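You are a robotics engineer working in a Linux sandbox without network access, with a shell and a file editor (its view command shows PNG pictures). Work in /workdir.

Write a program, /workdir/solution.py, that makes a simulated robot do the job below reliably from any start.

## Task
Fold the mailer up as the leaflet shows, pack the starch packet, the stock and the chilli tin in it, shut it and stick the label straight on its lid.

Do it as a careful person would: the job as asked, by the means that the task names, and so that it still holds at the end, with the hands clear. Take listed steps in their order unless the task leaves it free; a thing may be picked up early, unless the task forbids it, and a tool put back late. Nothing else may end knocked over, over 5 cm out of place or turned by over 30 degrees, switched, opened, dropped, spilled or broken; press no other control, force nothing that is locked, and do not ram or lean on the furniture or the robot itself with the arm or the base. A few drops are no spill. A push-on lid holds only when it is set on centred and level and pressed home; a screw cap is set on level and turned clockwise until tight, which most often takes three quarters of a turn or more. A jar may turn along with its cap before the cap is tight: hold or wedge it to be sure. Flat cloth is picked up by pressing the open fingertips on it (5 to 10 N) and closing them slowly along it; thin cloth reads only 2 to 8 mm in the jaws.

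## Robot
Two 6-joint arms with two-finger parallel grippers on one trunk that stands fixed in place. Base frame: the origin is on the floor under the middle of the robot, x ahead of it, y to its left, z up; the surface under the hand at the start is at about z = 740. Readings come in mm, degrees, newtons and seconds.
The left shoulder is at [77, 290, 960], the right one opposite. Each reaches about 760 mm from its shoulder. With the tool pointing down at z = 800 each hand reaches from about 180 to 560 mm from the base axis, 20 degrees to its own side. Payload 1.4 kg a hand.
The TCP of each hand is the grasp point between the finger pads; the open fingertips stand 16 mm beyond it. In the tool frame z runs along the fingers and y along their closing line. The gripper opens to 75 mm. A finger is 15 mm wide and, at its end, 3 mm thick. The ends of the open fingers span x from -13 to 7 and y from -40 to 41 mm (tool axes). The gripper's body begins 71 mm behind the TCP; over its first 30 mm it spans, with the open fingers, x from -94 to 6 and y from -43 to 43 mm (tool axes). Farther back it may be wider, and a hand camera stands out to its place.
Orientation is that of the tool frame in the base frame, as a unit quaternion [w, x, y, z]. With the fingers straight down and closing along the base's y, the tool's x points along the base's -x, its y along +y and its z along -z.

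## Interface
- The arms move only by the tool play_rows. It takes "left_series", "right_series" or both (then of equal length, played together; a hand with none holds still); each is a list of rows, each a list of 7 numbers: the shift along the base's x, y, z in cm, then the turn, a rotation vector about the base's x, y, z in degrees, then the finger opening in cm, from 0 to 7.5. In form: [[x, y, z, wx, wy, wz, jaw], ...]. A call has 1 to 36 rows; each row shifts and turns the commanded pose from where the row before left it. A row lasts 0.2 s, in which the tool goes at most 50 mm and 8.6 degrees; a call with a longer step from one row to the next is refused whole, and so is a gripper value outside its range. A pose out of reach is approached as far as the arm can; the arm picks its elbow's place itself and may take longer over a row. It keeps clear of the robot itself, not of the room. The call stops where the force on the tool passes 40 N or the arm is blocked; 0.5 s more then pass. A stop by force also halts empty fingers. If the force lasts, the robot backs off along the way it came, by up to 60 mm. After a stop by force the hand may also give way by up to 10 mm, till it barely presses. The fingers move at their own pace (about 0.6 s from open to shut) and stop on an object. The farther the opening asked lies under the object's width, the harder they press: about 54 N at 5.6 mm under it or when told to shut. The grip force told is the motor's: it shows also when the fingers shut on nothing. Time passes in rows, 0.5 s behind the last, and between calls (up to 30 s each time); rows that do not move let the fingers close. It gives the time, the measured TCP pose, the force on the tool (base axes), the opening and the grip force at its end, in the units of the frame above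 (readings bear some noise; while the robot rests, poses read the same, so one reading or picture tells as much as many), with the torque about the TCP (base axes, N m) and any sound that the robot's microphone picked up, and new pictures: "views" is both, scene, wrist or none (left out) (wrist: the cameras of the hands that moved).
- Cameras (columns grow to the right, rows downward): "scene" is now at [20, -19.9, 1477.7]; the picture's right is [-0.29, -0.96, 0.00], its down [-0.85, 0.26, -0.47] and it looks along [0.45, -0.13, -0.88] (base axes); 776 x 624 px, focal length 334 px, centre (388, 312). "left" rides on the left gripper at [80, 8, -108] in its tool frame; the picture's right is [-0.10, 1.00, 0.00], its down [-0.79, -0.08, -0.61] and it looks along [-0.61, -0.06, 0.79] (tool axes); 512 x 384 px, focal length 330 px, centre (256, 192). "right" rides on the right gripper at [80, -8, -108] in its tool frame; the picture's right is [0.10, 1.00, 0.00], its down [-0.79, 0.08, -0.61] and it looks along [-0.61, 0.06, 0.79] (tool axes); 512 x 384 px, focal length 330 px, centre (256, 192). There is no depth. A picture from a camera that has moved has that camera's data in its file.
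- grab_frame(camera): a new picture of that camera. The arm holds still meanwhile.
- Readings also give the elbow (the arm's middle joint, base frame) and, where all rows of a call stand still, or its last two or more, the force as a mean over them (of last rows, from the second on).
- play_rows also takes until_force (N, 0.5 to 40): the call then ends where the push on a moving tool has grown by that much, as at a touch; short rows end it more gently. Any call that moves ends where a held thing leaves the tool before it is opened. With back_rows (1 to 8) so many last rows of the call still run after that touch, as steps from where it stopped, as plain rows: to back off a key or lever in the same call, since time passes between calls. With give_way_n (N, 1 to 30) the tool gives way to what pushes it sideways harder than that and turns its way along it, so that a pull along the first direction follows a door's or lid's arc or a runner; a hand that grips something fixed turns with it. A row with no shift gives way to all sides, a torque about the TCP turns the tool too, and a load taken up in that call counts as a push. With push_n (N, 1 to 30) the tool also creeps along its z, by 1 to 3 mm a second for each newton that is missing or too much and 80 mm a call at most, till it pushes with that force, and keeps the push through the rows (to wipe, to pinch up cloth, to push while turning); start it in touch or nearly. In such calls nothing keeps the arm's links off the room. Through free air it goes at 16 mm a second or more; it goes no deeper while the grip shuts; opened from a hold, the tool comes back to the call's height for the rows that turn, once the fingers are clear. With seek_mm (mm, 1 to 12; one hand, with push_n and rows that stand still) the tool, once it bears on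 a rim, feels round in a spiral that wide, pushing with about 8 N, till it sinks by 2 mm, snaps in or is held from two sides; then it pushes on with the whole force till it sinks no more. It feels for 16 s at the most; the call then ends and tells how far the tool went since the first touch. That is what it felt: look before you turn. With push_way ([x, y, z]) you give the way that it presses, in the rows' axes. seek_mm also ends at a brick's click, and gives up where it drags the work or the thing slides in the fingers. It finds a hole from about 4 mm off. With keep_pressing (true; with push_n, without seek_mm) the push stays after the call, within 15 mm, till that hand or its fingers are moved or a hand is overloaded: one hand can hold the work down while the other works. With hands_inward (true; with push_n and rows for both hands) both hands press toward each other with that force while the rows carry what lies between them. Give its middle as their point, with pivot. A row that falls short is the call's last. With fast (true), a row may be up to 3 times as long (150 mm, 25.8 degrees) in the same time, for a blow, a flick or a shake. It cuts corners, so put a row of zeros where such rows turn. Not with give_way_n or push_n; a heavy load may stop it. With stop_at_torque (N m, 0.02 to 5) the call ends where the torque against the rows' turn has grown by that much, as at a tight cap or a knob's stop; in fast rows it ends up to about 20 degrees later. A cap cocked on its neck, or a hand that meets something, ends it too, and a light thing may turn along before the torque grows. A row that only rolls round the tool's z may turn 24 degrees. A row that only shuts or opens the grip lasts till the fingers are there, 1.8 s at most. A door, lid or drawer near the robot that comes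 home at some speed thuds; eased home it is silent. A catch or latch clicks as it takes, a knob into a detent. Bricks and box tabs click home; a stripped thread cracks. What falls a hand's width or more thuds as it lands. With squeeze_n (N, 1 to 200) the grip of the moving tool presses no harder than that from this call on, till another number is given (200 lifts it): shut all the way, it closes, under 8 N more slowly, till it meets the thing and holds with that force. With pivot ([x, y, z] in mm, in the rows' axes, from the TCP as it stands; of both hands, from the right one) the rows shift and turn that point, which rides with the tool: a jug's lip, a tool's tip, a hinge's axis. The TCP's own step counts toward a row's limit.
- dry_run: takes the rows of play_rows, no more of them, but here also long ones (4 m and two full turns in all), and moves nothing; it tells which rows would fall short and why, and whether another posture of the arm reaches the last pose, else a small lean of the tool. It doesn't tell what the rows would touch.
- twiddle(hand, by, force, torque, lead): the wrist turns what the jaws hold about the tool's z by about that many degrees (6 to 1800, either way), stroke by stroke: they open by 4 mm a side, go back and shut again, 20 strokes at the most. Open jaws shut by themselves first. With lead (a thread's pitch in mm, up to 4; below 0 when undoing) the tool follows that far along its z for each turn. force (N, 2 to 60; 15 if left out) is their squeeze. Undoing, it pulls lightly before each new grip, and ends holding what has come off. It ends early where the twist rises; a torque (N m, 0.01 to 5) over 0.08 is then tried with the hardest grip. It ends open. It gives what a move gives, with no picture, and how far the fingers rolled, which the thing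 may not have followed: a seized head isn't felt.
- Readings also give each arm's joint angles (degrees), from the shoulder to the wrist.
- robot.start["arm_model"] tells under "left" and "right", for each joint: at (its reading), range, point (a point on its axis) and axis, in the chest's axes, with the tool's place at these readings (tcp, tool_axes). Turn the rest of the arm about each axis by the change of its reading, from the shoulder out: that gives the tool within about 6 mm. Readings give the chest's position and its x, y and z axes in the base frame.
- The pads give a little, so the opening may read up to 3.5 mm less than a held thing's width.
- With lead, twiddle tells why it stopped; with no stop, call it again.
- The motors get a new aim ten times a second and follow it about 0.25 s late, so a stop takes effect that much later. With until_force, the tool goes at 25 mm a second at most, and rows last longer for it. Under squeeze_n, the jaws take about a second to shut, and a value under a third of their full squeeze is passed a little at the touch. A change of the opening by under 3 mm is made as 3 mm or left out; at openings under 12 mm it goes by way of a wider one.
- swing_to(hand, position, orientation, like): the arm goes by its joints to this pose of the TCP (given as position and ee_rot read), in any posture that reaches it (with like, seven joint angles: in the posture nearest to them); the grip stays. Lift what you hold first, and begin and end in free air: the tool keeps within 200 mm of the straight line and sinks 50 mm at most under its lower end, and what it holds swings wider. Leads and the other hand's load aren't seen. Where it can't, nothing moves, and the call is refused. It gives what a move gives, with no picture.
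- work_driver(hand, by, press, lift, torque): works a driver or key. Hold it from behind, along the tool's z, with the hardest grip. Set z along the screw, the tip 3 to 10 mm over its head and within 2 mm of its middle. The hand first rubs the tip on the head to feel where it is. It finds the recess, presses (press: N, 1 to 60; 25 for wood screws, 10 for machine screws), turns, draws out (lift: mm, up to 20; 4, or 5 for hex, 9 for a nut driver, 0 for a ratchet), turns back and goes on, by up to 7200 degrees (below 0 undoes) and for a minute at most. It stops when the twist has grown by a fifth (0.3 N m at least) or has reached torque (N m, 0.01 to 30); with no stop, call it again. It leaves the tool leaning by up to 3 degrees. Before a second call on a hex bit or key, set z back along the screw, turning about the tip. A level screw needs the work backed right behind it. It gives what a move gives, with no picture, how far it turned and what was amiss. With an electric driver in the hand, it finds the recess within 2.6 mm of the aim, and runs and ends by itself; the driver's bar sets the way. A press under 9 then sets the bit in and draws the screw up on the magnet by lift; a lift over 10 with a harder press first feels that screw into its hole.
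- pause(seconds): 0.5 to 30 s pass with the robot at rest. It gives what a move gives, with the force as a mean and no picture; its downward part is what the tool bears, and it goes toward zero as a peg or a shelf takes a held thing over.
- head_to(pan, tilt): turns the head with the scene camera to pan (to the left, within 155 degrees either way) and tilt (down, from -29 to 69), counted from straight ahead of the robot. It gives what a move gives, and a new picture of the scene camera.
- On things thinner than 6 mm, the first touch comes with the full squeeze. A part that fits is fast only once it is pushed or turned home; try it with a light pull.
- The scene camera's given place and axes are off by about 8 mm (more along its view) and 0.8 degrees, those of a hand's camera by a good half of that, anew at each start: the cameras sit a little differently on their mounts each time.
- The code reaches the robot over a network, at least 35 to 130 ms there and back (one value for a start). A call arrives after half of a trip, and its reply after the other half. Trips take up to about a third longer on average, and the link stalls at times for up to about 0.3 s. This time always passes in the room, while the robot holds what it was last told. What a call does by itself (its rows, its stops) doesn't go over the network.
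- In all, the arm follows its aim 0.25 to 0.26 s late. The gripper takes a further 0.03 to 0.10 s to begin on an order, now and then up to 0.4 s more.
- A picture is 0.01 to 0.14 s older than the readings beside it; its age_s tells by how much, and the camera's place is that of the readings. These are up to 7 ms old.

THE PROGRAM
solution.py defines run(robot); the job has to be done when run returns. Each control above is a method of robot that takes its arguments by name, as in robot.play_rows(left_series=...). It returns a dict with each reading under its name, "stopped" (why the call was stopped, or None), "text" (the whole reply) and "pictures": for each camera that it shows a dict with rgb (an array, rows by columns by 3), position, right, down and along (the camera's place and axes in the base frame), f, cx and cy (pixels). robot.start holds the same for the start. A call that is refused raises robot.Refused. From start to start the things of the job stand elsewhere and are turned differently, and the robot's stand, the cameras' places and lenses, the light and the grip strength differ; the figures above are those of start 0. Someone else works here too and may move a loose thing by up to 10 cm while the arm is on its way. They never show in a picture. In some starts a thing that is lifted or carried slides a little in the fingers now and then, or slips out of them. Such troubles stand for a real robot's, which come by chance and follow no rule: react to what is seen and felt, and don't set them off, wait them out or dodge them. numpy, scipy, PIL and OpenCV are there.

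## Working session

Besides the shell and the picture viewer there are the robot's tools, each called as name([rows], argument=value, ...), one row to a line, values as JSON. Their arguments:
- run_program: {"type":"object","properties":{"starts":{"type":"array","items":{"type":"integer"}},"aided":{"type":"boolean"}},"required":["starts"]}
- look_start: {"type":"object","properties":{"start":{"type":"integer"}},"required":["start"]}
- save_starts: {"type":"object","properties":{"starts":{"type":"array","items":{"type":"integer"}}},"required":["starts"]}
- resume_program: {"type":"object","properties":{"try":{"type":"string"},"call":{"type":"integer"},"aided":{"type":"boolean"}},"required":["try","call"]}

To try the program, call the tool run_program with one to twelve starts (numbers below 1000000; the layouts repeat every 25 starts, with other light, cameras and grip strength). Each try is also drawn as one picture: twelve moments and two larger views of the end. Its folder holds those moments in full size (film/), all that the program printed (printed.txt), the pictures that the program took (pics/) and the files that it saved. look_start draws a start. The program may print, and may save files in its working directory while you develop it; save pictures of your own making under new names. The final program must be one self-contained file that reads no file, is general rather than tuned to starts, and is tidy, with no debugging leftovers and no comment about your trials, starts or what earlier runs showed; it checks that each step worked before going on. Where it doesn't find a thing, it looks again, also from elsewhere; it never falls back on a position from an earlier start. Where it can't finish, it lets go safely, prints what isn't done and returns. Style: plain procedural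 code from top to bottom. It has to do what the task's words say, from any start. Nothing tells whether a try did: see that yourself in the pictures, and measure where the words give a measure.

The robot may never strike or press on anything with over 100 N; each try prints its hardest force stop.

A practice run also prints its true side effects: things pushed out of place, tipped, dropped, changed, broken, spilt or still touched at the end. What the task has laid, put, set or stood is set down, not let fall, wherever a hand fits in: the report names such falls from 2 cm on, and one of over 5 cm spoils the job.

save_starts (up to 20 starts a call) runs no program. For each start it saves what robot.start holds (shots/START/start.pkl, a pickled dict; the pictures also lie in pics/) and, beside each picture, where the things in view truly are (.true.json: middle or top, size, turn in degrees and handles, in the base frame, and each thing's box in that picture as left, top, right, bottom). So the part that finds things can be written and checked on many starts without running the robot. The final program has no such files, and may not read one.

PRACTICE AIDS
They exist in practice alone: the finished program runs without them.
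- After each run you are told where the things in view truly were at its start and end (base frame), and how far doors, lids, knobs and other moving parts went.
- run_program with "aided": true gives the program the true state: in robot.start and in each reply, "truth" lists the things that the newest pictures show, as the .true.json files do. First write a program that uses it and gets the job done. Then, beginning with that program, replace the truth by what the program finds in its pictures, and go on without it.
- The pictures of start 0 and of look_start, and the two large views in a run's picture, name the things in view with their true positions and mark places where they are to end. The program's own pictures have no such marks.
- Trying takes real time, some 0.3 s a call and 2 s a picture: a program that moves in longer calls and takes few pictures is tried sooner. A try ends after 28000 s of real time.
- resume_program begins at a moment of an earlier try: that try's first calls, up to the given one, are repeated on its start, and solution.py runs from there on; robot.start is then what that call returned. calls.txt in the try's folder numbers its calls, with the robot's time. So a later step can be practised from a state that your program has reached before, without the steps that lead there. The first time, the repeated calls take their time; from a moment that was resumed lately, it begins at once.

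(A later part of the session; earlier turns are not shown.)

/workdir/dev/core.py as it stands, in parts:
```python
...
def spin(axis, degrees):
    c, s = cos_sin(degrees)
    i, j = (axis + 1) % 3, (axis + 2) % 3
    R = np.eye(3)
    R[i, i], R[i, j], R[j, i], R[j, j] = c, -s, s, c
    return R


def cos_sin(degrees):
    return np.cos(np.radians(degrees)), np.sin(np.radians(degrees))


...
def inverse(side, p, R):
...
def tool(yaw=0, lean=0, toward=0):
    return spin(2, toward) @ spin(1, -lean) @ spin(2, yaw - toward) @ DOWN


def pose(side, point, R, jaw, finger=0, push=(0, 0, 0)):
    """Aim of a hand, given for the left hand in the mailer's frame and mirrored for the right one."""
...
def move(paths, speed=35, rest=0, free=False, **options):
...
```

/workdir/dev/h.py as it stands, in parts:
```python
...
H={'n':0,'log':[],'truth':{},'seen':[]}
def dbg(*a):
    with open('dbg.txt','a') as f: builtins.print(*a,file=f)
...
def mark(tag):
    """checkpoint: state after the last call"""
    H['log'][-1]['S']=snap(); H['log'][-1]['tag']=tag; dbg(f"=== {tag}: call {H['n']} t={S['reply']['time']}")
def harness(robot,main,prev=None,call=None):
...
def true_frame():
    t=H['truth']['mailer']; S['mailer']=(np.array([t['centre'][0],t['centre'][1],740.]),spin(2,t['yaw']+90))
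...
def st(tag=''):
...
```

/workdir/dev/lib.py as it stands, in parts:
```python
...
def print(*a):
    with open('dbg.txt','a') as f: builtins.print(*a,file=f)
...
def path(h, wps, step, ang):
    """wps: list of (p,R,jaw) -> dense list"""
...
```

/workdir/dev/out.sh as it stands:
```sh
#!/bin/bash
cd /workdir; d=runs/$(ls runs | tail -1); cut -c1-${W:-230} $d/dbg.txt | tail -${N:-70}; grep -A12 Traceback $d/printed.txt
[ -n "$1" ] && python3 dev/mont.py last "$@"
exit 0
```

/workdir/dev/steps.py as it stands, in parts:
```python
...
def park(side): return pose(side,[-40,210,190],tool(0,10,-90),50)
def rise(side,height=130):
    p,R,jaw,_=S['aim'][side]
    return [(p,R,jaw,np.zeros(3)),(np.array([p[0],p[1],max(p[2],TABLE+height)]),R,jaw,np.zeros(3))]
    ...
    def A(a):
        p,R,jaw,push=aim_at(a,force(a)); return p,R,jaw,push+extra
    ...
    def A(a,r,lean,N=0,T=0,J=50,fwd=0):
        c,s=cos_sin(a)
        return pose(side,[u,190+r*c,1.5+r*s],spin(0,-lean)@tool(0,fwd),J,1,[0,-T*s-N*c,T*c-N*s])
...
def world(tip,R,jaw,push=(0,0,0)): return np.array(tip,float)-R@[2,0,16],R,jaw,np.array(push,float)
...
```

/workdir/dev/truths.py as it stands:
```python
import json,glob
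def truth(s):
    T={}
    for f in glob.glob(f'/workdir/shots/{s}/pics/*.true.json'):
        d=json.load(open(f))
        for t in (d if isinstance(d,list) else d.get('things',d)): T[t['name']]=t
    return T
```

resume_program(try="050_start2", call=195, aided=true)

```text
start 2: the program ran to its end; ended at 558 s after 7 calls; force stops 0; side effects: none; picture: runs/051_start2/film.png
truly, at the start (base frame, mm): mailer middle [405.0, -50.0, 741.0], turned -97.0 degrees; starch packet middle [488.0, 336.0, 754.0], turned -97.0 degrees; mailer inside top [409.0, -51.0, 743.0], turned -97.0 degrees; stock middle [575.0, 320.0, 754.0], turned -97.0 degrees; chilli tin middle [398.0, 352.0, 754.0], turned -100.0 degrees; label middle [483.0, -454.0, 815.0], turned -75.0 degrees; mailer front wall middle [308.0, -38.0, 741.0], turned to 0.0 degrees (shut 90.0, open 0.0); mailer right front ear middle [292.0, -174.0, 741.0], turned to -0.0 degrees (shut 90.0, open 0.0); mailer left inner wall middle [434.0, 177.0, 741.0], turned to 0.0 degrees (shut 90.0, open 0.0); mailer left front ear middle [327.0, 99.0, 741.0], turned to -0.0 degrees (shut 90.0, open 0.0); mailer left wall top middle [429.0, 138.0, 741.0], turned to 0.0 degrees (shut 90.0, open 0.0); mailer left outer wall middle [424.0, 99.0, 741.0], turned to 0.0 degrees (shut 90.0, open 0.0); mailer right outer wall middle [386.0, -199.0, 741.0], turned to 0.0 degrees (shut 90.0, open 0.0); white goods tray middle [485.0, 337.0, 747.0], turned -100.0 degrees; mailer right wall top middle [381.0, -239.0, 741.0], turned to 0.0 degrees (shut 90.0, open 0.0); mailer back wall middle [502.0, -63.0, 741.0], turned to -0.0 degrees (shut 90.0, open 0.0)
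truly, at the end (base frame, mm): chilli tin middle [397.0, 353.0, 754.0], turned -100.0 degrees; label middle [483.0, -454.0, 815.0], turned -75.0 degrees; mailer right wall top middle [415.0, -119.0, 814.0], turned to 90.5 degrees (shut 90.0, open 0.0); mailer left wall top middle [379.0, 98.0, 815.0], turned to 88.5 degrees (shut 90.0, open 0.0); mailer right front ear middle [381.0, -125.0, 777.0], turned to 89.5 degrees (shut 90.0, open 0.0); mailer right outer wall middle [415.0, -123.0, 778.0], turned to 89.6 degrees (shut 90.0, open 0.0); mailer left front ear middle [345.0, 92.0, 777.0], turned to 89.5 degrees (shut 90.0, open 0.0); mailer left outer wall middle [378.0, 101.0, 778.0], turned to 89.6 degrees (shut 90.0, open 0.0); mailer right lid wing middle [415.0, -110.0, 785.0], turned to 91.3 degrees (shut 90.0, open 0.0); mailer right inner wall middle [414.0, -116.0, 778.0], turned to 89.0 degrees (shut 90.0, open 0.0); mailer left inner wall middle [379.0, 94.0, 779.0], turned to 91.0 degrees (shut 90.0, open 0.0); mailer left lid wing middle [383.0, 84.0, 786.0], turned to 103.2 degrees (shut 90.0, open 0.0); mailer lid middle [397.0, -11.0, 812.0], turned to 91.5 degrees (shut 90.0, open 0.0); mailer front wall middle [336.0, -21.0, 778.0], turned to 89.3 degrees (shut 90.0, open 0.0); mailer tuck flap middle [339.0, -20.0, 777.0], turned to 88.1 degrees (shut 90.0, open 0.0); mailer back wall middle [457.0, -1.0, 778.0], turned to 90.7 degrees (shut 90.0, open 0.0)
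truly, parts that move: mailer front wall turns from 90 (shut) to 0 (open) degrees: 0 at the start, 0 to 89.5 on the way, 89.3 at the end; mailer right front ear turns from 90 (shut) to 0 (open) degrees: -0 at the start, -0 to 89.5 on the way, 89.5 at the end; mailer left inner wall turns from 90 (shut) to 0 (open) degrees: 0 at the start, 0 to 91 on the way, 91 at the end; mailer left front ear turns from 90 (shut) to 0 (open) degrees: -0 at the start, -0 to 89.5 on the way, 89.5 at the end; mailer left wall top turns from 90 (shut) to 0 (open) degrees: 0 at the start, 0 to 88.6 on the way, 88.5 at the end; mailer left outer wall turns from 90 (shut) to 0 (open) degrees: 0 at the start, 0 to 89.6 on the way, 89.6 at the end; mailer right outer wall turns from 90 (shut) to 0 (open) degrees: 0 at the start, 0 to 89.6 on the way, 89.6 at the end; mailer right wall top turns from 90 (shut) to 0 (open) degrees: 0 at the start, 0 to 90.5 on the way, 90.5 at the end
```

```bash
cd /workdir; dev/out.sh _ -c 4 -s 0.7
```

```text
#196 opened L[-30 160 154]e[0 0 0]F[1 0 0]w44 R[-58 -42 102]e[ 3 -2 -3]F[-2 -1 2]w70 M[397 -11 741]-81,0 LLW=103 L=72 RLW=91 TF=103
#197 5N L[-30 160 154]e[0 0 0]F[1 0 0]w44 R[-62 -42 78]e[ 4 -2 -3]F[-3 -2 6]w70 M[397 -11 741]-81,0 LLW=103 L=91 RLW=91 TF=88
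#198 12N L[-30 160 154]e[0 0 0]F[-1 0 -1]w44 R[-63 -43 78]e[ 3 -3 -3]F[-2 -1 14]w72 M[397 -11 741]-81,0 LLW=103 L=92 RLW=91 TF=88
=== pressed: call 198 t=528.6
#199 off L[-30 160 154]e[0 0 0]F[0 0 0]w44 R[-67 -43 137]e[-1 -3 -3]F[ 0 0 -1]w72 M[397 -11 741]-81,0 LLW=103 L=92 RLW=91? TF=88
#200 parked L[-42 210 190]e[-2 0 0]F[-3 0 -1]w50 R[ -43 -212 188]e[-3 -2 -2]F[-4 0 -2]w52 M[397 -11 741]-81,0 LLW=103 L=92 RLW=91 TF=88
#202 later L[-41 210 190]e[-1 0 0]F[-1 -1 -1]w50 R[ -42 -212 188]e[-2 -2 -2]F[-3 0 -1]w52 M[397 -11 741]-81,0 LLW=103 L=92 RLW=91 TF=88
=== shut: call 202 t=558.0
/workdir/runs/051_start2 14
```

View /workdir/pics/m.png

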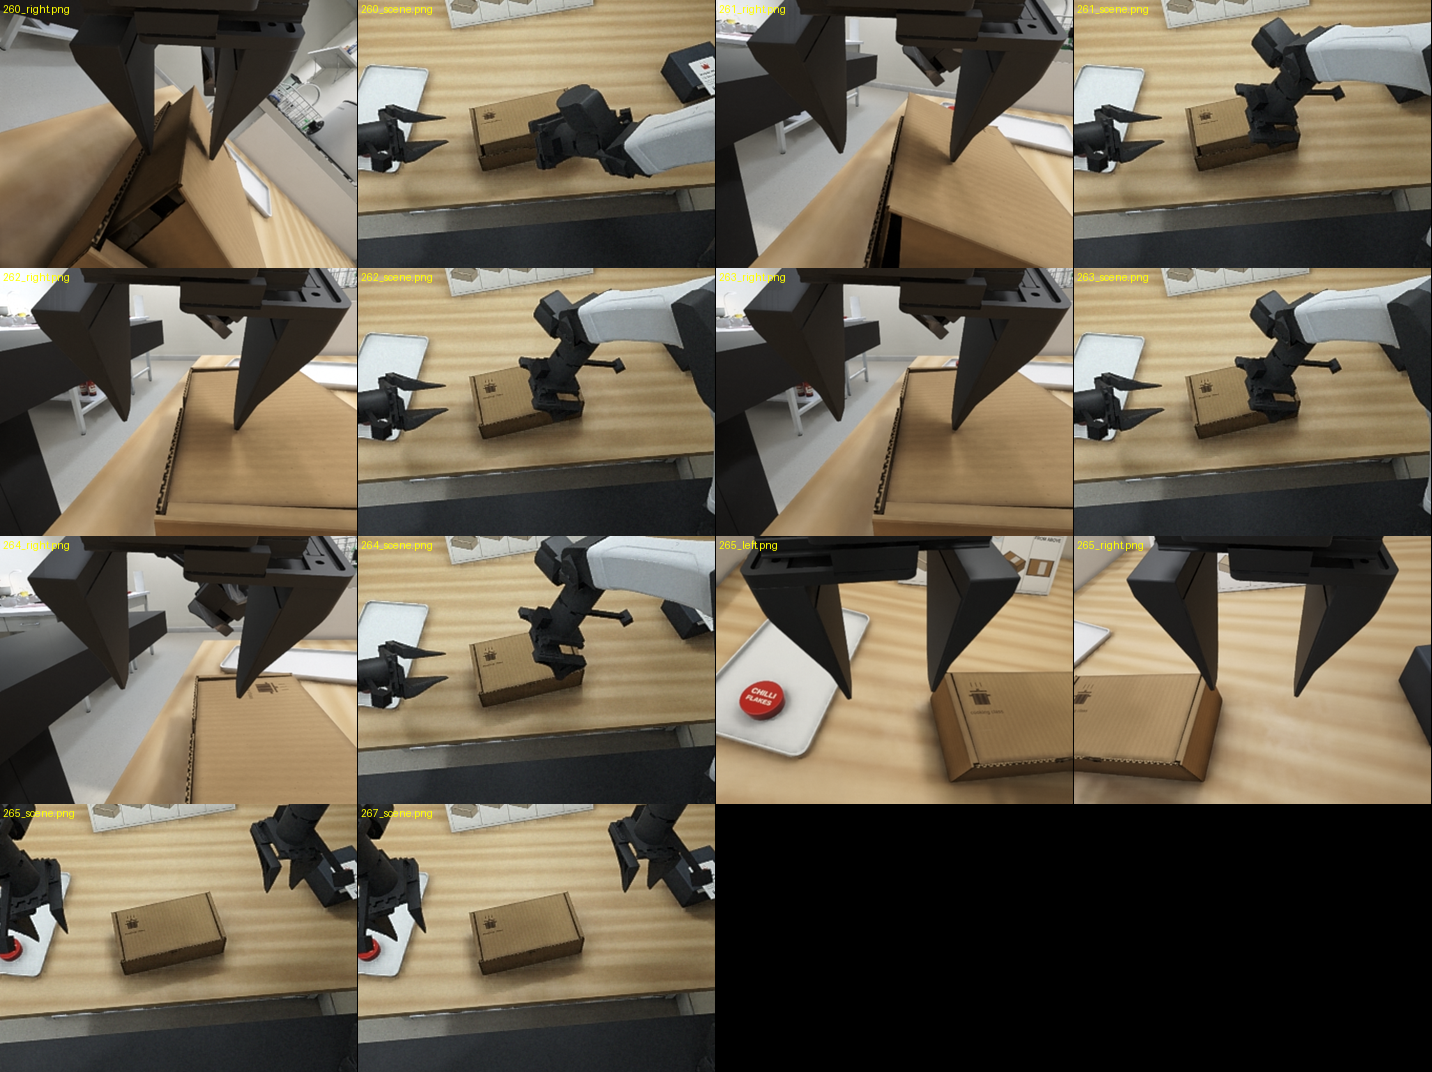

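```bash
cd /workdir
python3 - <<'E'
import sys; sys.path.insert(0,'dev')
from truths import *
T=truth(2)
for n in T:
    if 'label' in n or 'feed' in n or 'goal' in n: print(T[n])
print(list(T))
E
cat > solution.py <<'E'
import sys; sys.path.insert(0,'/workdir/dev')
from steps import *
def run(robot): harness(robot,main,'051',202)
def main():
    H['brief']=1; t=H['truth']['label']; dbg(t)
    o=np.array(t['centre'],float); A=spin(2,t['yaw']+90)
    def W(p,R,J=60): return world(o+A@p,A@R,J)
    for p,R in (([-60,0,90],tool(0,10)),([-90,0,30],tool(0,45)),([-70,90,30],tool(-90,30,90)),([-50,80,-10],tool(-70,45,110))):
        a=W(p,R); dbg(inverse(RIGHT,*a[:2]))
        move({RIGHT:[a]},views='wrist',free=True); st()
E
```

```text
{'name': 'label', 'centre': [483.0, -454.0, 815.0], 'size': [66.0, 95.0, 0.0], 'yaw': -75.0, 'tilt': 0, 'foot_top_z': [814.0, 816.0]}
['mailer', 'starch packet', 'mailer inside', 'stock', 'chilli tin', 'label', 'mailer front wall', 'mailer right front ear', 'mailer left inner wall', 'mailer left front ear', 'mailer left wall top', 'mailer left outer wall', 'mailer right outer wall', 'white goods tray', 'mailer right wall top', 'mailer back wall']
```

resume_program(try="051_start2", call=202, aided=true)

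```text
start 2: the program ran to its end; ended at 568 s after 4 calls; force stops 0; side effects: none; picture: runs/052_start2/film.png
truly, at the start (base frame, mm): mailer middle [405.0, -50.0, 741.0], turned -97.0 degrees; starch packet middle [488.0, 336.0, 754.0], turned -97.0 degrees; mailer inside top [409.0, -51.0, 743.0], turned -97.0 degrees; stock middle [575.0, 320.0, 754.0], turned -97.0 degrees; chilli tin middle [398.0, 352.0, 754.0], turned -100.0 degrees; label middle [483.0, -454.0, 815.0], turned -75.0 degrees; mailer front wall middle [308.0, -38.0, 741.0], turned to 0.0 degrees (shut 90.0, open 0.0); mailer right front ear middle [292.0, -174.0, 741.0], turned to -0.0 degrees (shut 90.0, open 0.0); mailer left inner wall middle [434.0, 177.0, 741.0], turned to 0.0 degrees (shut 90.0, open 0.0); mailer left front ear middle [327.0, 99.0, 741.0], turned to -0.0 degrees (shut 90.0, open 0.0); mailer left wall top middle [429.0, 138.0, 741.0], turned to 0.0 degrees (shut 90.0, open 0.0); mailer left outer wall middle [424.0, 99.0, 741.0], turned to 0.0 degrees (shut 90.0, open 0.0); mailer right outer wall middle [386.0, -199.0, 741.0], turned to 0.0 degrees (shut 90.0, open 0.0); white goods tray middle [485.0, 337.0, 747.0], turned -100.0 degrees; mailer right wall top middle [381.0, -239.0, 741.0], turned to 0.0 degrees (shut 90.0, open 0.0); mailer back wall middle [502.0, -63.0, 741.0], turned to -0.0 degrees (shut 90.0, open 0.0)
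truly, at the end (base frame, mm): mailer middle [397.0, -11.0, 741.0], turned -81.0 degrees; starch packet middle [386.0, 38.0, 753.0], turned -171.0 degrees; stock middle [403.0, -46.0, 753.0], turned -171.0 degrees; chilli tin middle [397.0, 353.0, 754.0], turned -100.0 degrees; label middle [483.0, -454.0, 815.0], turned -75.0 degrees; label feeder middle [517.0, -445.0, 777.0], turned -75.0 degrees; mailer left wall top middle [379.0, 98.0, 815.0], turned to 88.5 degrees (shut 90.0, open 0.0); mailer left outer wall middle [378.0, 101.0, 778.0], turned to 89.6 degrees (shut 90.0, open 0.0); mailer left inner wall middle [379.0, 94.0, 779.0], turned to 91.0 degrees (shut 90.0, open 0.0); mailer left lid wing middle [383.0, 84.0, 786.0], turned to 103.2 degrees (shut 90.0, open 0.0); mailer lid middle [397.0, -11.0, 812.0], turned to 91.5 degrees (shut 90.0, open 0.0); mailer front wall middle [336.0, -21.0, 778.0], turned to 89.3 degrees (shut 90.0, open 0.0); mailer tuck flap middle [339.0, -20.0, 777.0], turned to 88.1 degrees (shut 90.0, open 0.0); mailer right wall top middle [415.0, -119.0, 814.0], turned to 90.5 degrees (shut 90.0, open 0.0); mailer right outer wall middle [415.0, -123.0, 778.0], turned to 89.6 degrees (shut 90.0, open 0.0); mailer right inner wall middle [414.0, -116.0, 778.0], turned to 89.0 degrees (shut 90.0, open 0.0)
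truly, parts that move: mailer front wall turns from 90 (shut) to 0 (open) degrees: 0 at the start, 0 to 89.5 on the way, 89.3 at the end; mailer right front ear turns from 90 (shut) to 0 (open) degrees: -0 at the start, -0 to -0 on the way, -0 at the end; mailer left inner wall turns from 90 (shut) to 0 (open) degrees: 0 at the start, 0 to 91 on the way, 91 at the end; mailer left front ear turns from 90 (shut) to 0 (open) degrees: -0 at the start, -0 to 89.5 on the way, 89.5 at the end; mailer left wall top turns from 90 (shut) to 0 (open) degrees: 0 at the start, 0 to 88.6 on the way, 88.5 at the end; mailer left outer wall turns from 90 (shut) to 0 (open) degrees: 0 at the start, 0 to 89.6 on the way, 89.6 at the end; mailer right outer wall turns from 90 (shut) to 0 (open) degrees: 0 at the start, 0 to 89.6 on the way, 89.6 at the end; mailer right wall top turns from 90 (shut) to 0 (open) degrees: 0 at the start, 0 to 90.5 on the way, 90.5 at the end
```

```bash
cd /workdir; dev/out.sh _ -c 2 -s 1.4
```

```text
{'name': 'label', 'centre': [483.0, -454.0, 815.0], 'size': [66.0, 95.0, 0.0], 'yaw': -75.0, 'tilt': 0, 'foot_top_z': [814.0, 816.0]}
[-23.7  29.9  79.   63.2  83.8 -38.3]
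#203  L[-41 210 190]e[-1 0 0]F[-1 0 -1]w50 R[ -49 -458 163]e[-5 -1 -2]F[-3 1 1]w60 M[397 -11 741]-81,0 LLW=103 L=92 RLW=91? TF=88
[-39.8  12.  127.7  10.4  54.7 -45.1]
#204  L[-41 210 190]e[-1 0 0]F[-1 1 -1]w50 R[ -70 -463 107]e[ 4 -2 2]F[ 2 -2 0]w60 M[397 -11 741]-81,0 LLW=103 L=92 RLW=91? TF=88
[-30.   47.6  77.   77.7  69.3  40.9]
#205  L[-41 210 191]e[-1 0 1]F[-2 0 0]w50 R[ -64 -367 104]e[ 0 2 -1]F[-4 4 1]w60 M[397 -11 741]-81,0 LLW=103 L=92 RLW=91? TF=88
[-26.4  90.3  13.8 117.2  70.2  21.1]
   #206 >> right hand out of reach, approached as far as the arm can row 3 (row 3: joint 4 at its end (1 is at the shoulder); short by 9.0 mm and 5.0 degrees)
#206  L[-41 210 191]e[-1 0 1]F[-1 0 -1]w50 R[ -56 -369 87]e[0 0 0]F[-5 4 1]w60 M[397 -11 741]-81,0 LLW=103 L=92 RLW=91? TF=88
/workdir/runs/052_start2 5
```

View /workdir/pics/m.png

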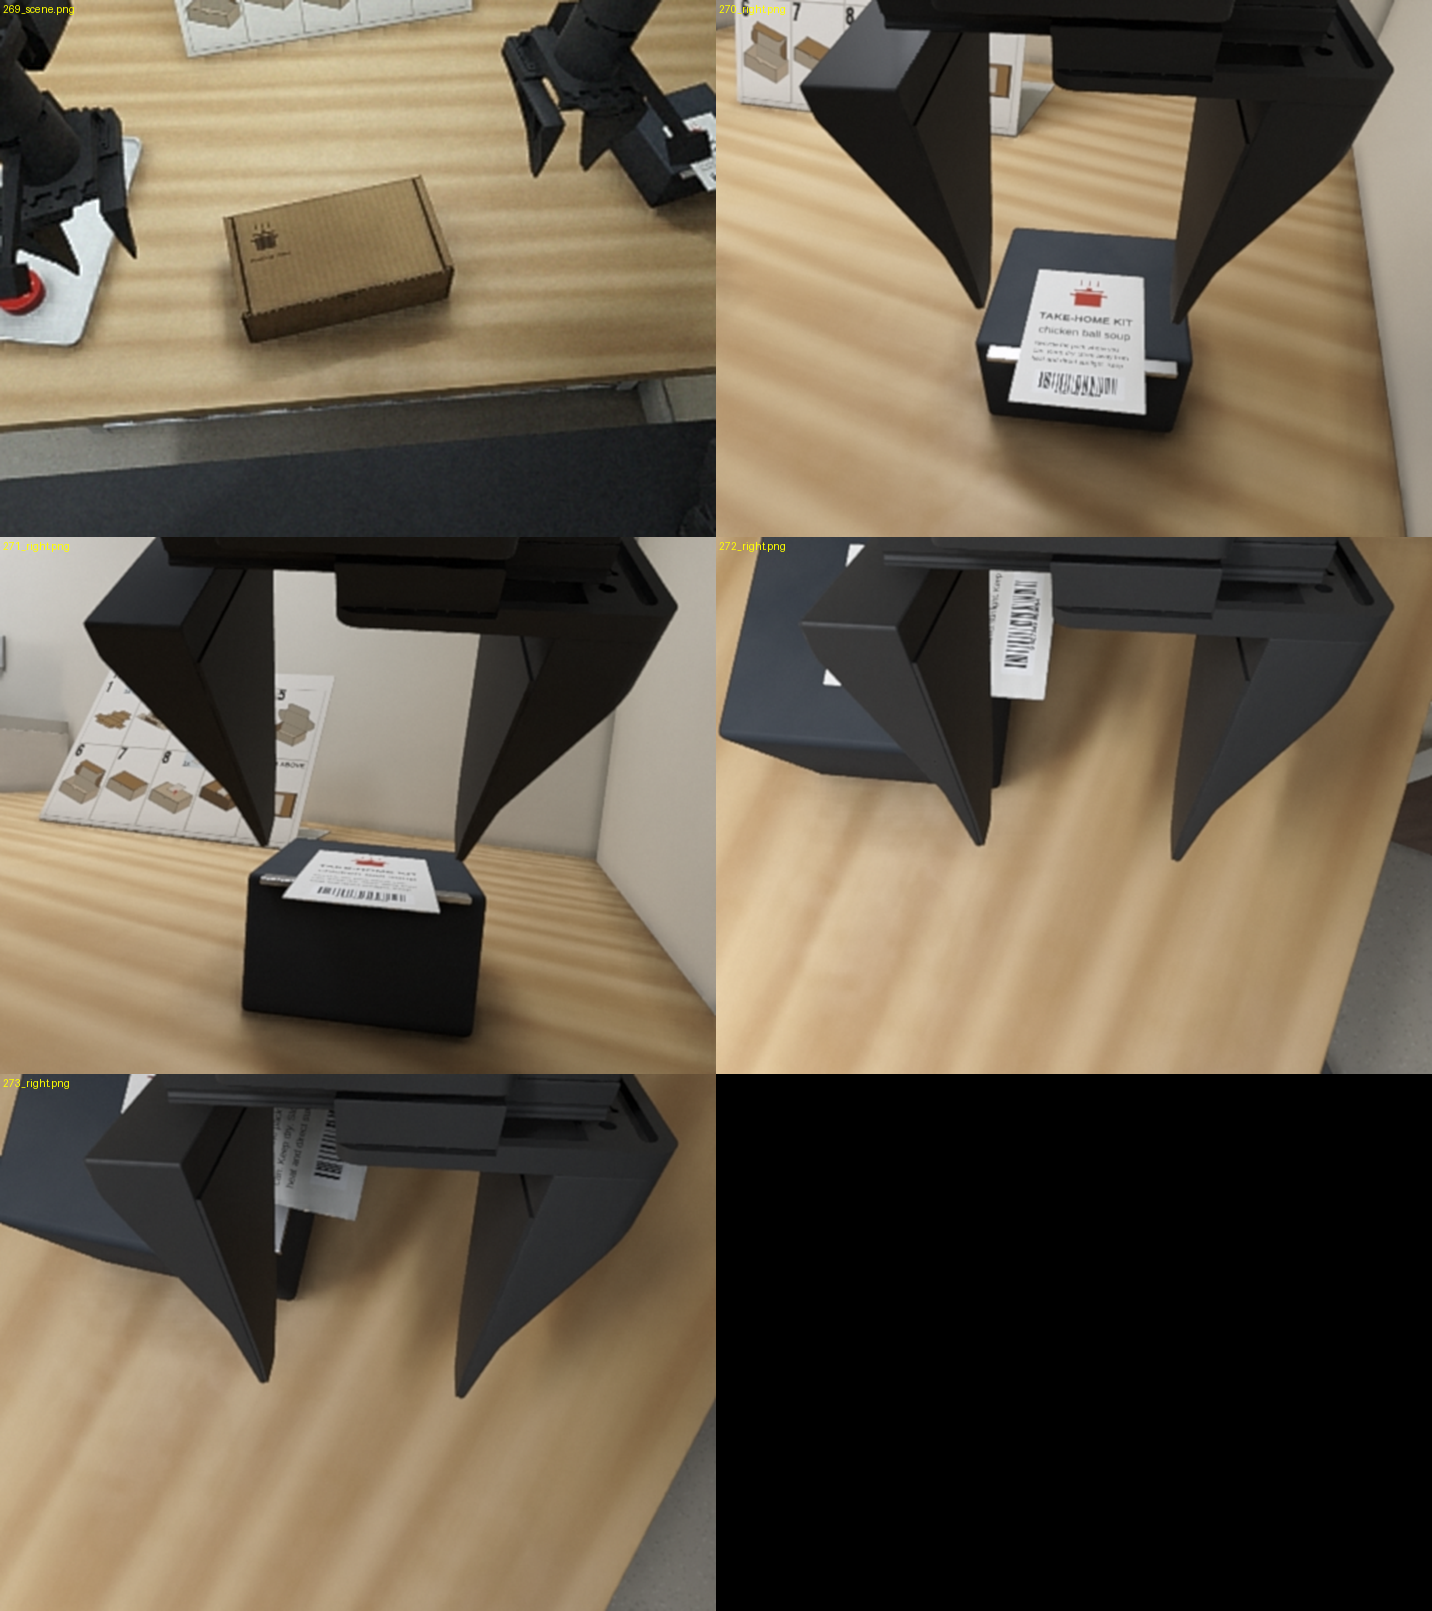

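```bash
cd /workdir; cat > solution.py <<'E'
import sys; sys.path.insert(0,'/workdir/dev')
from steps import *
def run(robot): harness(robot,main,'052',203)
def main():
    H['brief']=1; t=H['truth']['label']; dbg(t)
    o=np.array(t['centre'],float); A=spin(2,t['yaw']+90)
    def W(a,z,J,lean=50,yaw=-90): return world(o+A@[a,0,z],A@tool(yaw,lean,0),J)
    for y in (-90,90): dbg(inverse(RIGHT,*W(-33,2,0,50,y)[:2]))
    S['reply']=S['robot'].head_to(pan=-45,tilt=55)
    L=lambda tag: (st(tag),dbg('    ',H['truth']['label']['centre'],H['truth']['label']['yaw'],H['truth']['label']['tilt'],H['truth']['label']['size']))
    move({RIGHT:[W(-80,70,34,30),W(-75,30,34)]},views='both',free=True); L('near')
    move({RIGHT:[W(-35,3,34)]},10,rest=1,views='both'); L('around'); mark('around')
    move({RIGHT:[W(-35,3,J) for J in (24,14,0,0,0,0)]},squeeze_n=200,views='both'); L('pinched'); mark('pinched')
    move({RIGHT:[W(-40,20,0)]},6,views='both'); L('up')
    move({RIGHT:[W(-45,50,0)]},8,views='both'); L('up')
    move({RIGHT:[W(-50,110,0)]},10,views='both'); L('up'); mark('up')
E
```

```text
(no output)
```

resume_program(try="052_start2", call=203, aided=true)

```text
start 2: the program ran to its end; ended at 575 s after 7 calls; force stops 0; side effects: kit label is still touched; picture: runs/053_start2/film.png
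truly, at the start (base frame, mm): mailer middle [405.0, -50.0, 741.0], turned -97.0 degrees; starch packet middle [488.0, 336.0, 754.0], turned -97.0 degrees; mailer inside top [409.0, -51.0, 743.0], turned -97.0 degrees; stock middle [575.0, 320.0, 754.0], turned -97.0 degrees; chilli tin middle [398.0, 352.0, 754.0], turned -100.0 degrees; label middle [483.0, -454.0, 815.0], turned -75.0 degrees; mailer front wall middle [308.0, -38.0, 741.0], turned to 0.0 degrees (shut 90.0, open 0.0); mailer right front ear middle [292.0, -174.0, 741.0], turned to -0.0 degrees (shut 90.0, open 0.0); mailer left inner wall middle [434.0, 177.0, 741.0], turned to 0.0 degrees (shut 90.0, open 0.0); mailer left front ear middle [327.0, 99.0, 741.0], turned to -0.0 degrees (shut 90.0, open 0.0); mailer left wall top middle [429.0, 138.0, 741.0], turned to 0.0 degrees (shut 90.0, open 0.0); mailer left outer wall middle [424.0, 99.0, 741.0], turned to 0.0 degrees (shut 90.0, open 0.0); mailer right outer wall middle [386.0, -199.0, 741.0], turned to 0.0 degrees (shut 90.0, open 0.0); white goods tray middle [485.0, 337.0, 747.0], turned -100.0 degrees; mailer right wall top middle [381.0, -239.0, 741.0], turned to 0.0 degrees (shut 90.0, open 0.0); mailer back wall middle [502.0, -63.0, 741.0], turned to -0.0 degrees (shut 90.0, open 0.0)
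truly, at the end (base frame, mm): chilli tin middle [397.0, 353.0, 754.0], turned -100.0 degrees; label middle [458.0, -458.0, 898.0], turned -74.0 degrees; mailer left wall top middle [379.0, 98.0, 815.0], turned to 88.5 degrees (shut 90.0, open 0.0); label feeder middle [517.0, -445.0, 777.0], turned -74.0 degrees; mailer left front ear middle [345.0, 92.0, 777.0], turned to 89.5 degrees (shut 90.0, open 0.0); mailer left outer wall middle [378.0, 101.0, 778.0], turned to 89.6 degrees (shut 90.0, open 0.0); mailer left inner wall middle [379.0, 94.0, 779.0], turned to 91.0 degrees (shut 90.0, open 0.0); mailer left lid wing middle [383.0, 84.0, 786.0], turned to 103.2 degrees (shut 90.0, open 0.0); mailer lid middle [397.0, -11.0, 812.0], turned to 91.5 degrees (shut 90.0, open 0.0); mailer front wall middle [336.0, -21.0, 778.0], turned to 89.3 degrees (shut 90.0, open 0.0); mailer tuck flap middle [339.0, -20.0, 777.0], turned to 88.1 degrees (shut 90.0, open 0.0); mailer back wall middle [457.0, -1.0, 778.0], turned to 90.7 degrees (shut 90.0, open 0.0); white goods tray middle [483.0, 337.0, 747.0], turned -100.0 degrees; mailer right wall top middle [415.0, -119.0, 814.0], turned to 90.5 degrees (shut 90.0, open 0.0); mailer right inner wall middle [414.0, -116.0, 778.0], turned to 89.0 degrees (shut 90.0, open 0.0); mailer right outer wall middle [415.0, -123.0, 778.0], turned to 89.6 degrees (shut 90.0, open 0.0)
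truly, parts that move: mailer front wall turns from 90 (shut) to 0 (open) degrees: 0 at the start, 0 to 89.3 on the way, 89.3 at the end; mailer right front ear turns from 90 (shut) to 0 (open) degrees: -0 at the start, -0 to 89.5 on the way, 89.5 at the end; mailer left inner wall turns from 90 (shut) to 0 (open) degrees: 0 at the start, 0 to 91 on the way, 91 at the end; mailer left front ear turns from 90 (shut) to 0 (open) degrees: -0 at the start, -0 to 89.5 on the way, 89.5 at the end; mailer left wall top turns from 90 (shut) to 0 (open) degrees: 0 at the start, 0 to 88.5 on the way, 88.5 at the end; mailer left outer wall turns from 90 (shut) to 0 (open) degrees: 0 at the start, 0 to 89.6 on the way, 89.6 at the end; mailer right outer wall turns from 90 (shut) to 0 (open) degrees: 0 at the start, 0 to 89.6 on the way, 89.6 at the end; mailer right wall top turns from 90 (shut) to 0 (open) degrees: 0 at the start, 0 to 90.5 on the way, 90.5 at the end
```

```bash
cd /workdir; dev/out.sh _ -c 4 -s 0.75 --crop 288,220,488,370 -r 2:
```

```text
{'name': 'label', 'centre': [483.0, -454.0, 815.0], 'size': [66.0, 95.0, 0.0], 'yaw': -75.0, 'tilt': 0, 'foot_top_z': [814.0, 816.0]}
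[-42.2  31.  121.7  -5.5  49.9  45.1]
[ -32.3   20.3  142.2  -21.5   55.8 -124.8]
#205 near L[-41 210 191]e[-1 0 1]F[-1 0 -1]w50 R[ -62 -461 102]e[-3 -2 -3]F[0 1 0]w35 M[397 -11 741]-81,0 LLW=103 L=92 RLW=91? TF=88
     [483.0, -454.0, 815.0] -75.0 0 [66.0, 95.0, 0.0]
#206 around L[-41 210 191]e[-1 0 1]F[-3 1 0]w50 R[ -19 -454 80]e[0 0 2]F[-3 2 1]w35 M[397 -11 741]-81,0 LLW=103 L=92 RLW=91? TF=88
     [483.0, -454.0, 815.0] -75.0 0 [66.0, 95.0, 0.0]
=== around: call 206 t=568.4
#207 pinched L[-41 210 191]e[-1 0 1]F[-3 1 -1]w50 R[ -16 -456 88]e[ 3 -1 10]F[-3 0 4]w0 M[397 -11 741]-81,0 LLW=103 L=92 RLW=91? TF=88
     [486.0, -453.0, 825.0] -75.0 0 [66.0, 95.0, 0.0]
=== pinched: call 207 t=570.7
#208 up L[-41 210 191]e[-1 0 1]F[-1 1 0]w50 R[ -22 -455 99]e[2 0 4]F[ 0 1 -3]w0 M[397 -11 741]-81,0 LLW=103 L=92 RLW=91? TF=88
     [480.0, -451.0, 830.0] -73.0 15 [66.0, 95.0, 0.0]
#209 up L[-41 210 191]e[-1 0 1]F[-1 0 -1]w50 R[ -29 -454 125]e[0 2 0]F[ 0 0 -2]w0 M[397 -11 741]-81,0 LLW=103 L=92 RLW=91? TF=88
     [468.0, -454.0, 843.0] -74.0 35 [66.0, 95.0, 0.0]
#210 up L[-40 210 191]e[0 0 1]F[-1 0 0]w50 R[ -35 -455 186]e[-1 1 1]F[ 1 0 -2]w0 M[397 -11 741]-81,0 LLW=103 L=92 RLW=91? TF=88
     [458.0, -458.0, 898.0] -74.0 46 [66.0, 95.0, 0.0]
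=== up: call 210 t=575.3
/workdir/runs/053_start2 12
```

View /workdir/pics/m.png

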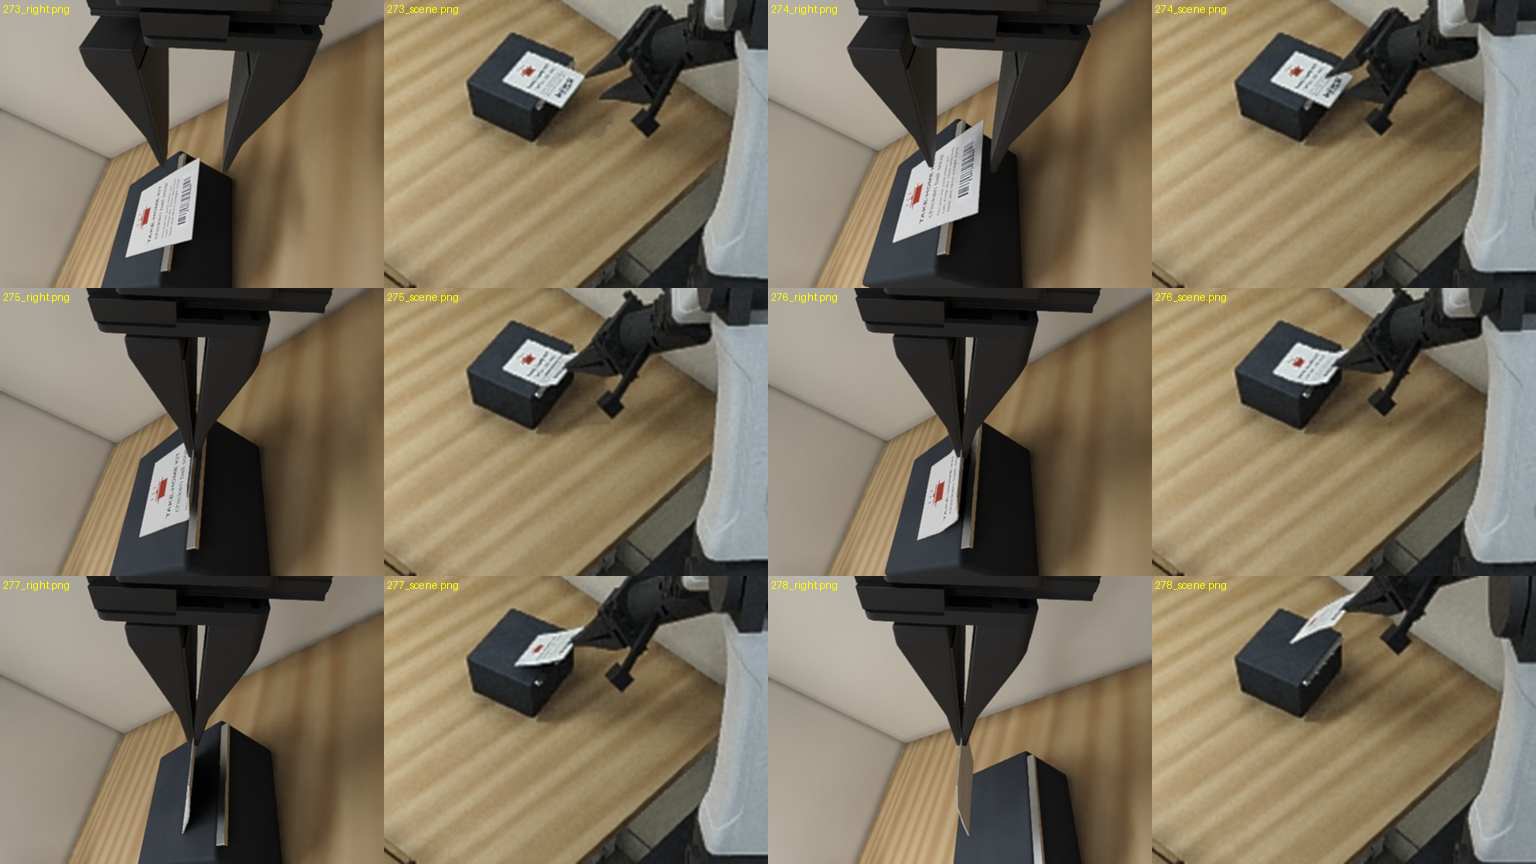

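```bash
cd /workdir; cat > solution.py <<'E'
import sys; sys.path.insert(0,'/workdir/dev')
from steps import *
def run(robot): harness(robot,main,'053',210)
def main():
    H['brief']=1; true_frame(); o,A=S['mailer']
    def L(tag):
        t=H['truth']['label']; st(tag); dbg('    ',A.T@(t['centre']-o),t['yaw'],t['tilt'],t['size'],t.get('foot_top_z'))
    S['reply']=S['robot'].head_to(pan=0,tilt=60)
    P=lambda u,z,lean=60,J=0,f=0,push=(0,0,0): pose(RIGHT,[u,18,z],tool(90,lean,0),J,f,push)
    Z=lambda th,c=84,lean=60: P(49-c*cos_sin(th)[0],73+c*cos_sin(th)[1],lean)
    dbg(inverse(RIGHT,*Z(36)[:2]),inverse(RIGHT,*Z(4)[:2]))
    move({RIGHT:[pose(RIGHT,[-30,220,190],tool(90,50,0),0),P(-19,160)]},25,views='both',free=True); L('hover'); mark('hover')
    move({RIGHT:[Z(36)]},8,rest=1,views='both'); L('touch')
    move({RIGHT:[Z(26),Z(16,83)]},5,views='both'); L('16')
    move({RIGHT:[Z(10,83),Z(5,82.5)]},4,rest=1,views='both'); L('5'); mark('laid')
E
```

```text
(no output)
```

resume_program(try="053_start2", call=210, aided=true)

```text
start 2: the program ran to its end; ended at 587 s after 5 calls; force stops 0; side effects: kit label is still touched; picture: runs/054_start2/film.png
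truly, at the start (base frame, mm): mailer middle [405.0, -50.0, 741.0], turned -97.0 degrees; starch packet middle [488.0, 336.0, 754.0], turned -97.0 degrees; mailer inside top [409.0, -51.0, 743.0], turned -97.0 degrees; stock middle [575.0, 320.0, 754.0], turned -97.0 degrees; chilli tin middle [398.0, 352.0, 754.0], turned -100.0 degrees; label middle [483.0, -454.0, 815.0], turned -75.0 degrees; mailer front wall middle [308.0, -38.0, 741.0], turned to 0.0 degrees (shut 90.0, open 0.0); mailer right front ear middle [292.0, -174.0, 741.0], turned to -0.0 degrees (shut 90.0, open 0.0); mailer left inner wall middle [434.0, 177.0, 741.0], turned to 0.0 degrees (shut 90.0, open 0.0); mailer left front ear middle [327.0, 99.0, 741.0], turned to -0.0 degrees (shut 90.0, open 0.0); mailer left wall top middle [429.0, 138.0, 741.0], turned to 0.0 degrees (shut 90.0, open 0.0); mailer left outer wall middle [424.0, 99.0, 741.0], turned to 0.0 degrees (shut 90.0, open 0.0); mailer right outer wall middle [386.0, -199.0, 741.0], turned to 0.0 degrees (shut 90.0, open 0.0); white goods tray middle [485.0, 337.0, 747.0], turned -100.0 degrees; mailer right wall top middle [381.0, -239.0, 741.0], turned to 0.0 degrees (shut 90.0, open 0.0); mailer back wall middle [502.0, -63.0, 741.0], turned to -0.0 degrees (shut 90.0, open 0.0)
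truly, at the end (base frame, mm): mailer middle [398.0, -10.0, 741.0], turned -81.0 degrees; chilli tin middle [397.0, 353.0, 754.0], turned -100.0 degrees; label middle [405.0, -30.0, 821.0], turned -80.0 degrees; mailer lid middle [398.0, -10.0, 812.0], turned to 91.5 degrees (shut 90.0, open 0.0); mailer front wall middle [337.0, -20.0, 778.0], turned to 89.3 degrees (shut 90.0, open 0.0); mailer tuck flap middle [340.0, -19.0, 777.0], turned to 88.1 degrees (shut 90.0, open 0.0); mailer right wall top middle [415.0, -119.0, 814.0], turned to 90.5 degrees (shut 90.0, open 0.0); mailer right inner wall middle [415.0, -115.0, 778.0], turned to 89.0 degrees (shut 90.0, open 0.0); mailer right outer wall middle [416.0, -122.0, 778.0], turned to 89.6 degrees (shut 90.0, open 0.0); mailer back wall middle [458.0, 0.0, 778.0], turned to 90.7 degrees (shut 90.0, open 0.0); mailer left lid wing middle [384.0, 85.0, 786.0], turned to 103.2 degrees (shut 90.0, open 0.0); mailer left wall top middle [380.0, 99.0, 815.0], turned to 88.5 degrees (shut 90.0, open 0.0); mailer left front ear middle [346.0, 93.0, 777.0], turned to 89.5 degrees (shut 90.0, open 0.0); mailer left inner wall middle [381.0, 95.0, 779.0], turned to 91.0 degrees (shut 90.0, open 0.0); mailer left outer wall middle [380.0, 102.0, 778.0], turned to 89.6 degrees (shut 90.0, open 0.0); white goods tray middle [483.0, 337.0, 747.0], turned -100.0 degrees
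truly, parts that move: mailer front wall turns from 90 (shut) to 0 (open) degrees: 0 at the start, 0 to 89.3 on the way, 89.3 at the end; mailer right front ear turns from 90 (shut) to 0 (open) degrees: -0 at the start, -0 to 89.5 on the way, 89.5 at the end; mailer left inner wall turns from 90 (shut) to 0 (open) degrees: 0 at the start, 0 to 91 on the way, 91 at the end; mailer left front ear turns from 90 (shut) to 0 (open) degrees: -0 at the start, -0 to 89.5 on the way, 89.5 at the end; mailer left wall top turns from 90 (shut) to 0 (open) degrees: 0 at the start, 0 to 88.5 on the way, 88.5 at the end; mailer left outer wall turns from 90 (shut) to 0 (open) degrees: 0 at the start, 0 to 89.6 on the way, 89.6 at the end; mailer right outer wall turns from 90 (shut) to 0 (open) degrees: 0 at the start, 0 to 89.6 on the way, 89.6 at the end; mailer right wall top turns from 90 (shut) to 0 (open) degrees: 0 at the start, 0 to 90.5 on the way, 90.5 at the end
```

```bash
cd /workdir; dev/out.sh _ -c 4 -s 0.75 --crop 288,220,488,370 -r 2:
```

```text
[ 49.   12.9 151.2 -37.1 123.8 112.8] [ 51.3  24.6 154.8 -51.4 125.7 114.5]
#212 hover L[-40 210 191]e[0 0 1]F[-2 1 0]w50 R[-18 -17 161]e[1 1 1]F[ 0 -1 3]w0 M[397 -11 741]-81,0 LLW=103 L=92 RLW=91? TF=88
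     [ 10.3 -17.8 137. ] -80.0 38 [66.0, 95.0, 0.0] [847.0, 906.0]
=== hover: call 212 t=581.4
#213 touch L[-40 210 191]e[0 0 1]F[-1 0 -1]w50 R[-21 -20 121]e[-2 -2 -1]F[0 1 1]w0 M[397 -11 741]-81,0 LLW=103 L=92 RLW=91? TF=88
     [ 10.  -19.8 101. ] -80.0 32 [66.0, 95.0, 0.0] [816.0, 867.0]
#214 16 L[-40 210 191]e[0 0 1]F[-2 0 1]w50 R[-32 -20 95]e[-1 -2 -1]F[1 0 1]w0 M[397 -11 741]-81,0 LLW=103 L=92 RLW=91? TF=88
     [  4.9 -20.   88. ] -80.0 12 [66.0, 95.0, 0.0] [815.0, 840.0]
#215 5 L[-40 210 191]e[0 0 1]F[-1 1 0]w50 R[-32 -20 84]e[ 2 -2 4]F[0 0 3]w0 M[398 -10 741]-81,0 LLW=103 L=92 RLW=91? TF=88
     [  4.9 -20.   81. ] -80.0 3 [66.0, 95.0, 0.0] [813.0, 829.0]
=== laid: call 215 t=586.8
/workdir/runs/054_start2 9
```

View /workdir/pics/m.png

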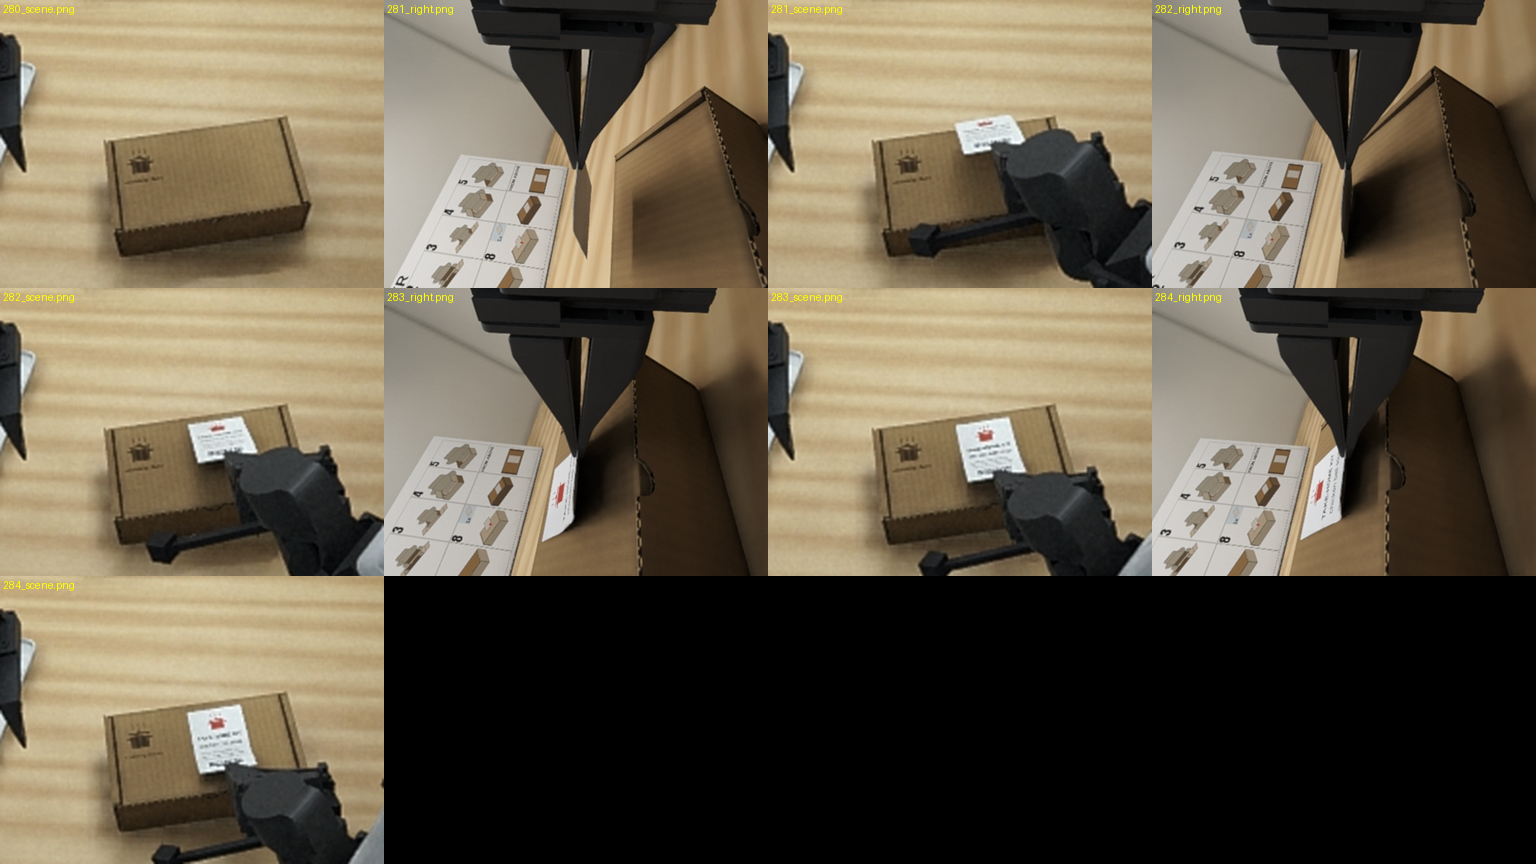

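```bash
cd /workdir; cat > solution.py <<'E'
import sys; sys.path.insert(0,'/workdir/dev')
from steps import *
def run(robot): harness(robot,main,'054',215)
def main():
    H['brief']=1; true_frame(); o,A=S['mailer']
    def L(tag):
        t=H['truth']['label']; st(tag); dbg('    ',A.T@(t['centre']-o),t['yaw'],t['tilt'],t['size'],t.get('foot_top_z'))
    Q=lambda u,z,f=0,J=36: pose(LEFT,[u,-18,z],tool(0,0),J,0,[0,0,-f])
    Q2=lambda u,z,f=0,J=24: pose(LEFT,[u,-18,z],tool(-90,25,-90),J,0,[0,0,-f])
    move({LEFT:[Q2(28,130),Q2(28,95)]},free=True,views='both'); L('above')
    move({LEFT:[Q2(28,74),Q2(28,74,7)]},5,rest=1,views='both'); L('press')
    P=lambda u,z,J=0: pose(RIGHT,[u,18,z],tool(90,60,0),J,1)
    p,R,_,_=S['aim'][RIGHT]; y=R[:,1]*np.sign(R[2,1])
    O=lambda J,back,up=0: (p+y*J/2-back*A[:,0]+[0,0,up],R,J,np.zeros(3))
    move({RIGHT:[O(6,0),O(14,0),O(16,0),O(16,0)]},views='both'); L('open')
    move({RIGHT:[O(16,12)]},4,views='both'); L('back')
    move({RIGHT:[O(16,45)]},6,views='both'); L('back')
    move({RIGHT:rise(RIGHT,160)+[park(RIGHT)]},views='both'); L('away'); mark('away')
    for u in (0,-22,-38):
        move({LEFT:[Q(u+25,90),Q(u,90),Q(u,74),Q(u,74,7),Q(u,74,7),Q(u,74),Q(u,90)]},8,views='both'); L('pressed')
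    move({LEFT:rise(LEFT,160)+[park(LEFT)]},views='both'); L('done'); mark('done')
E
```

```text
(no output)
```

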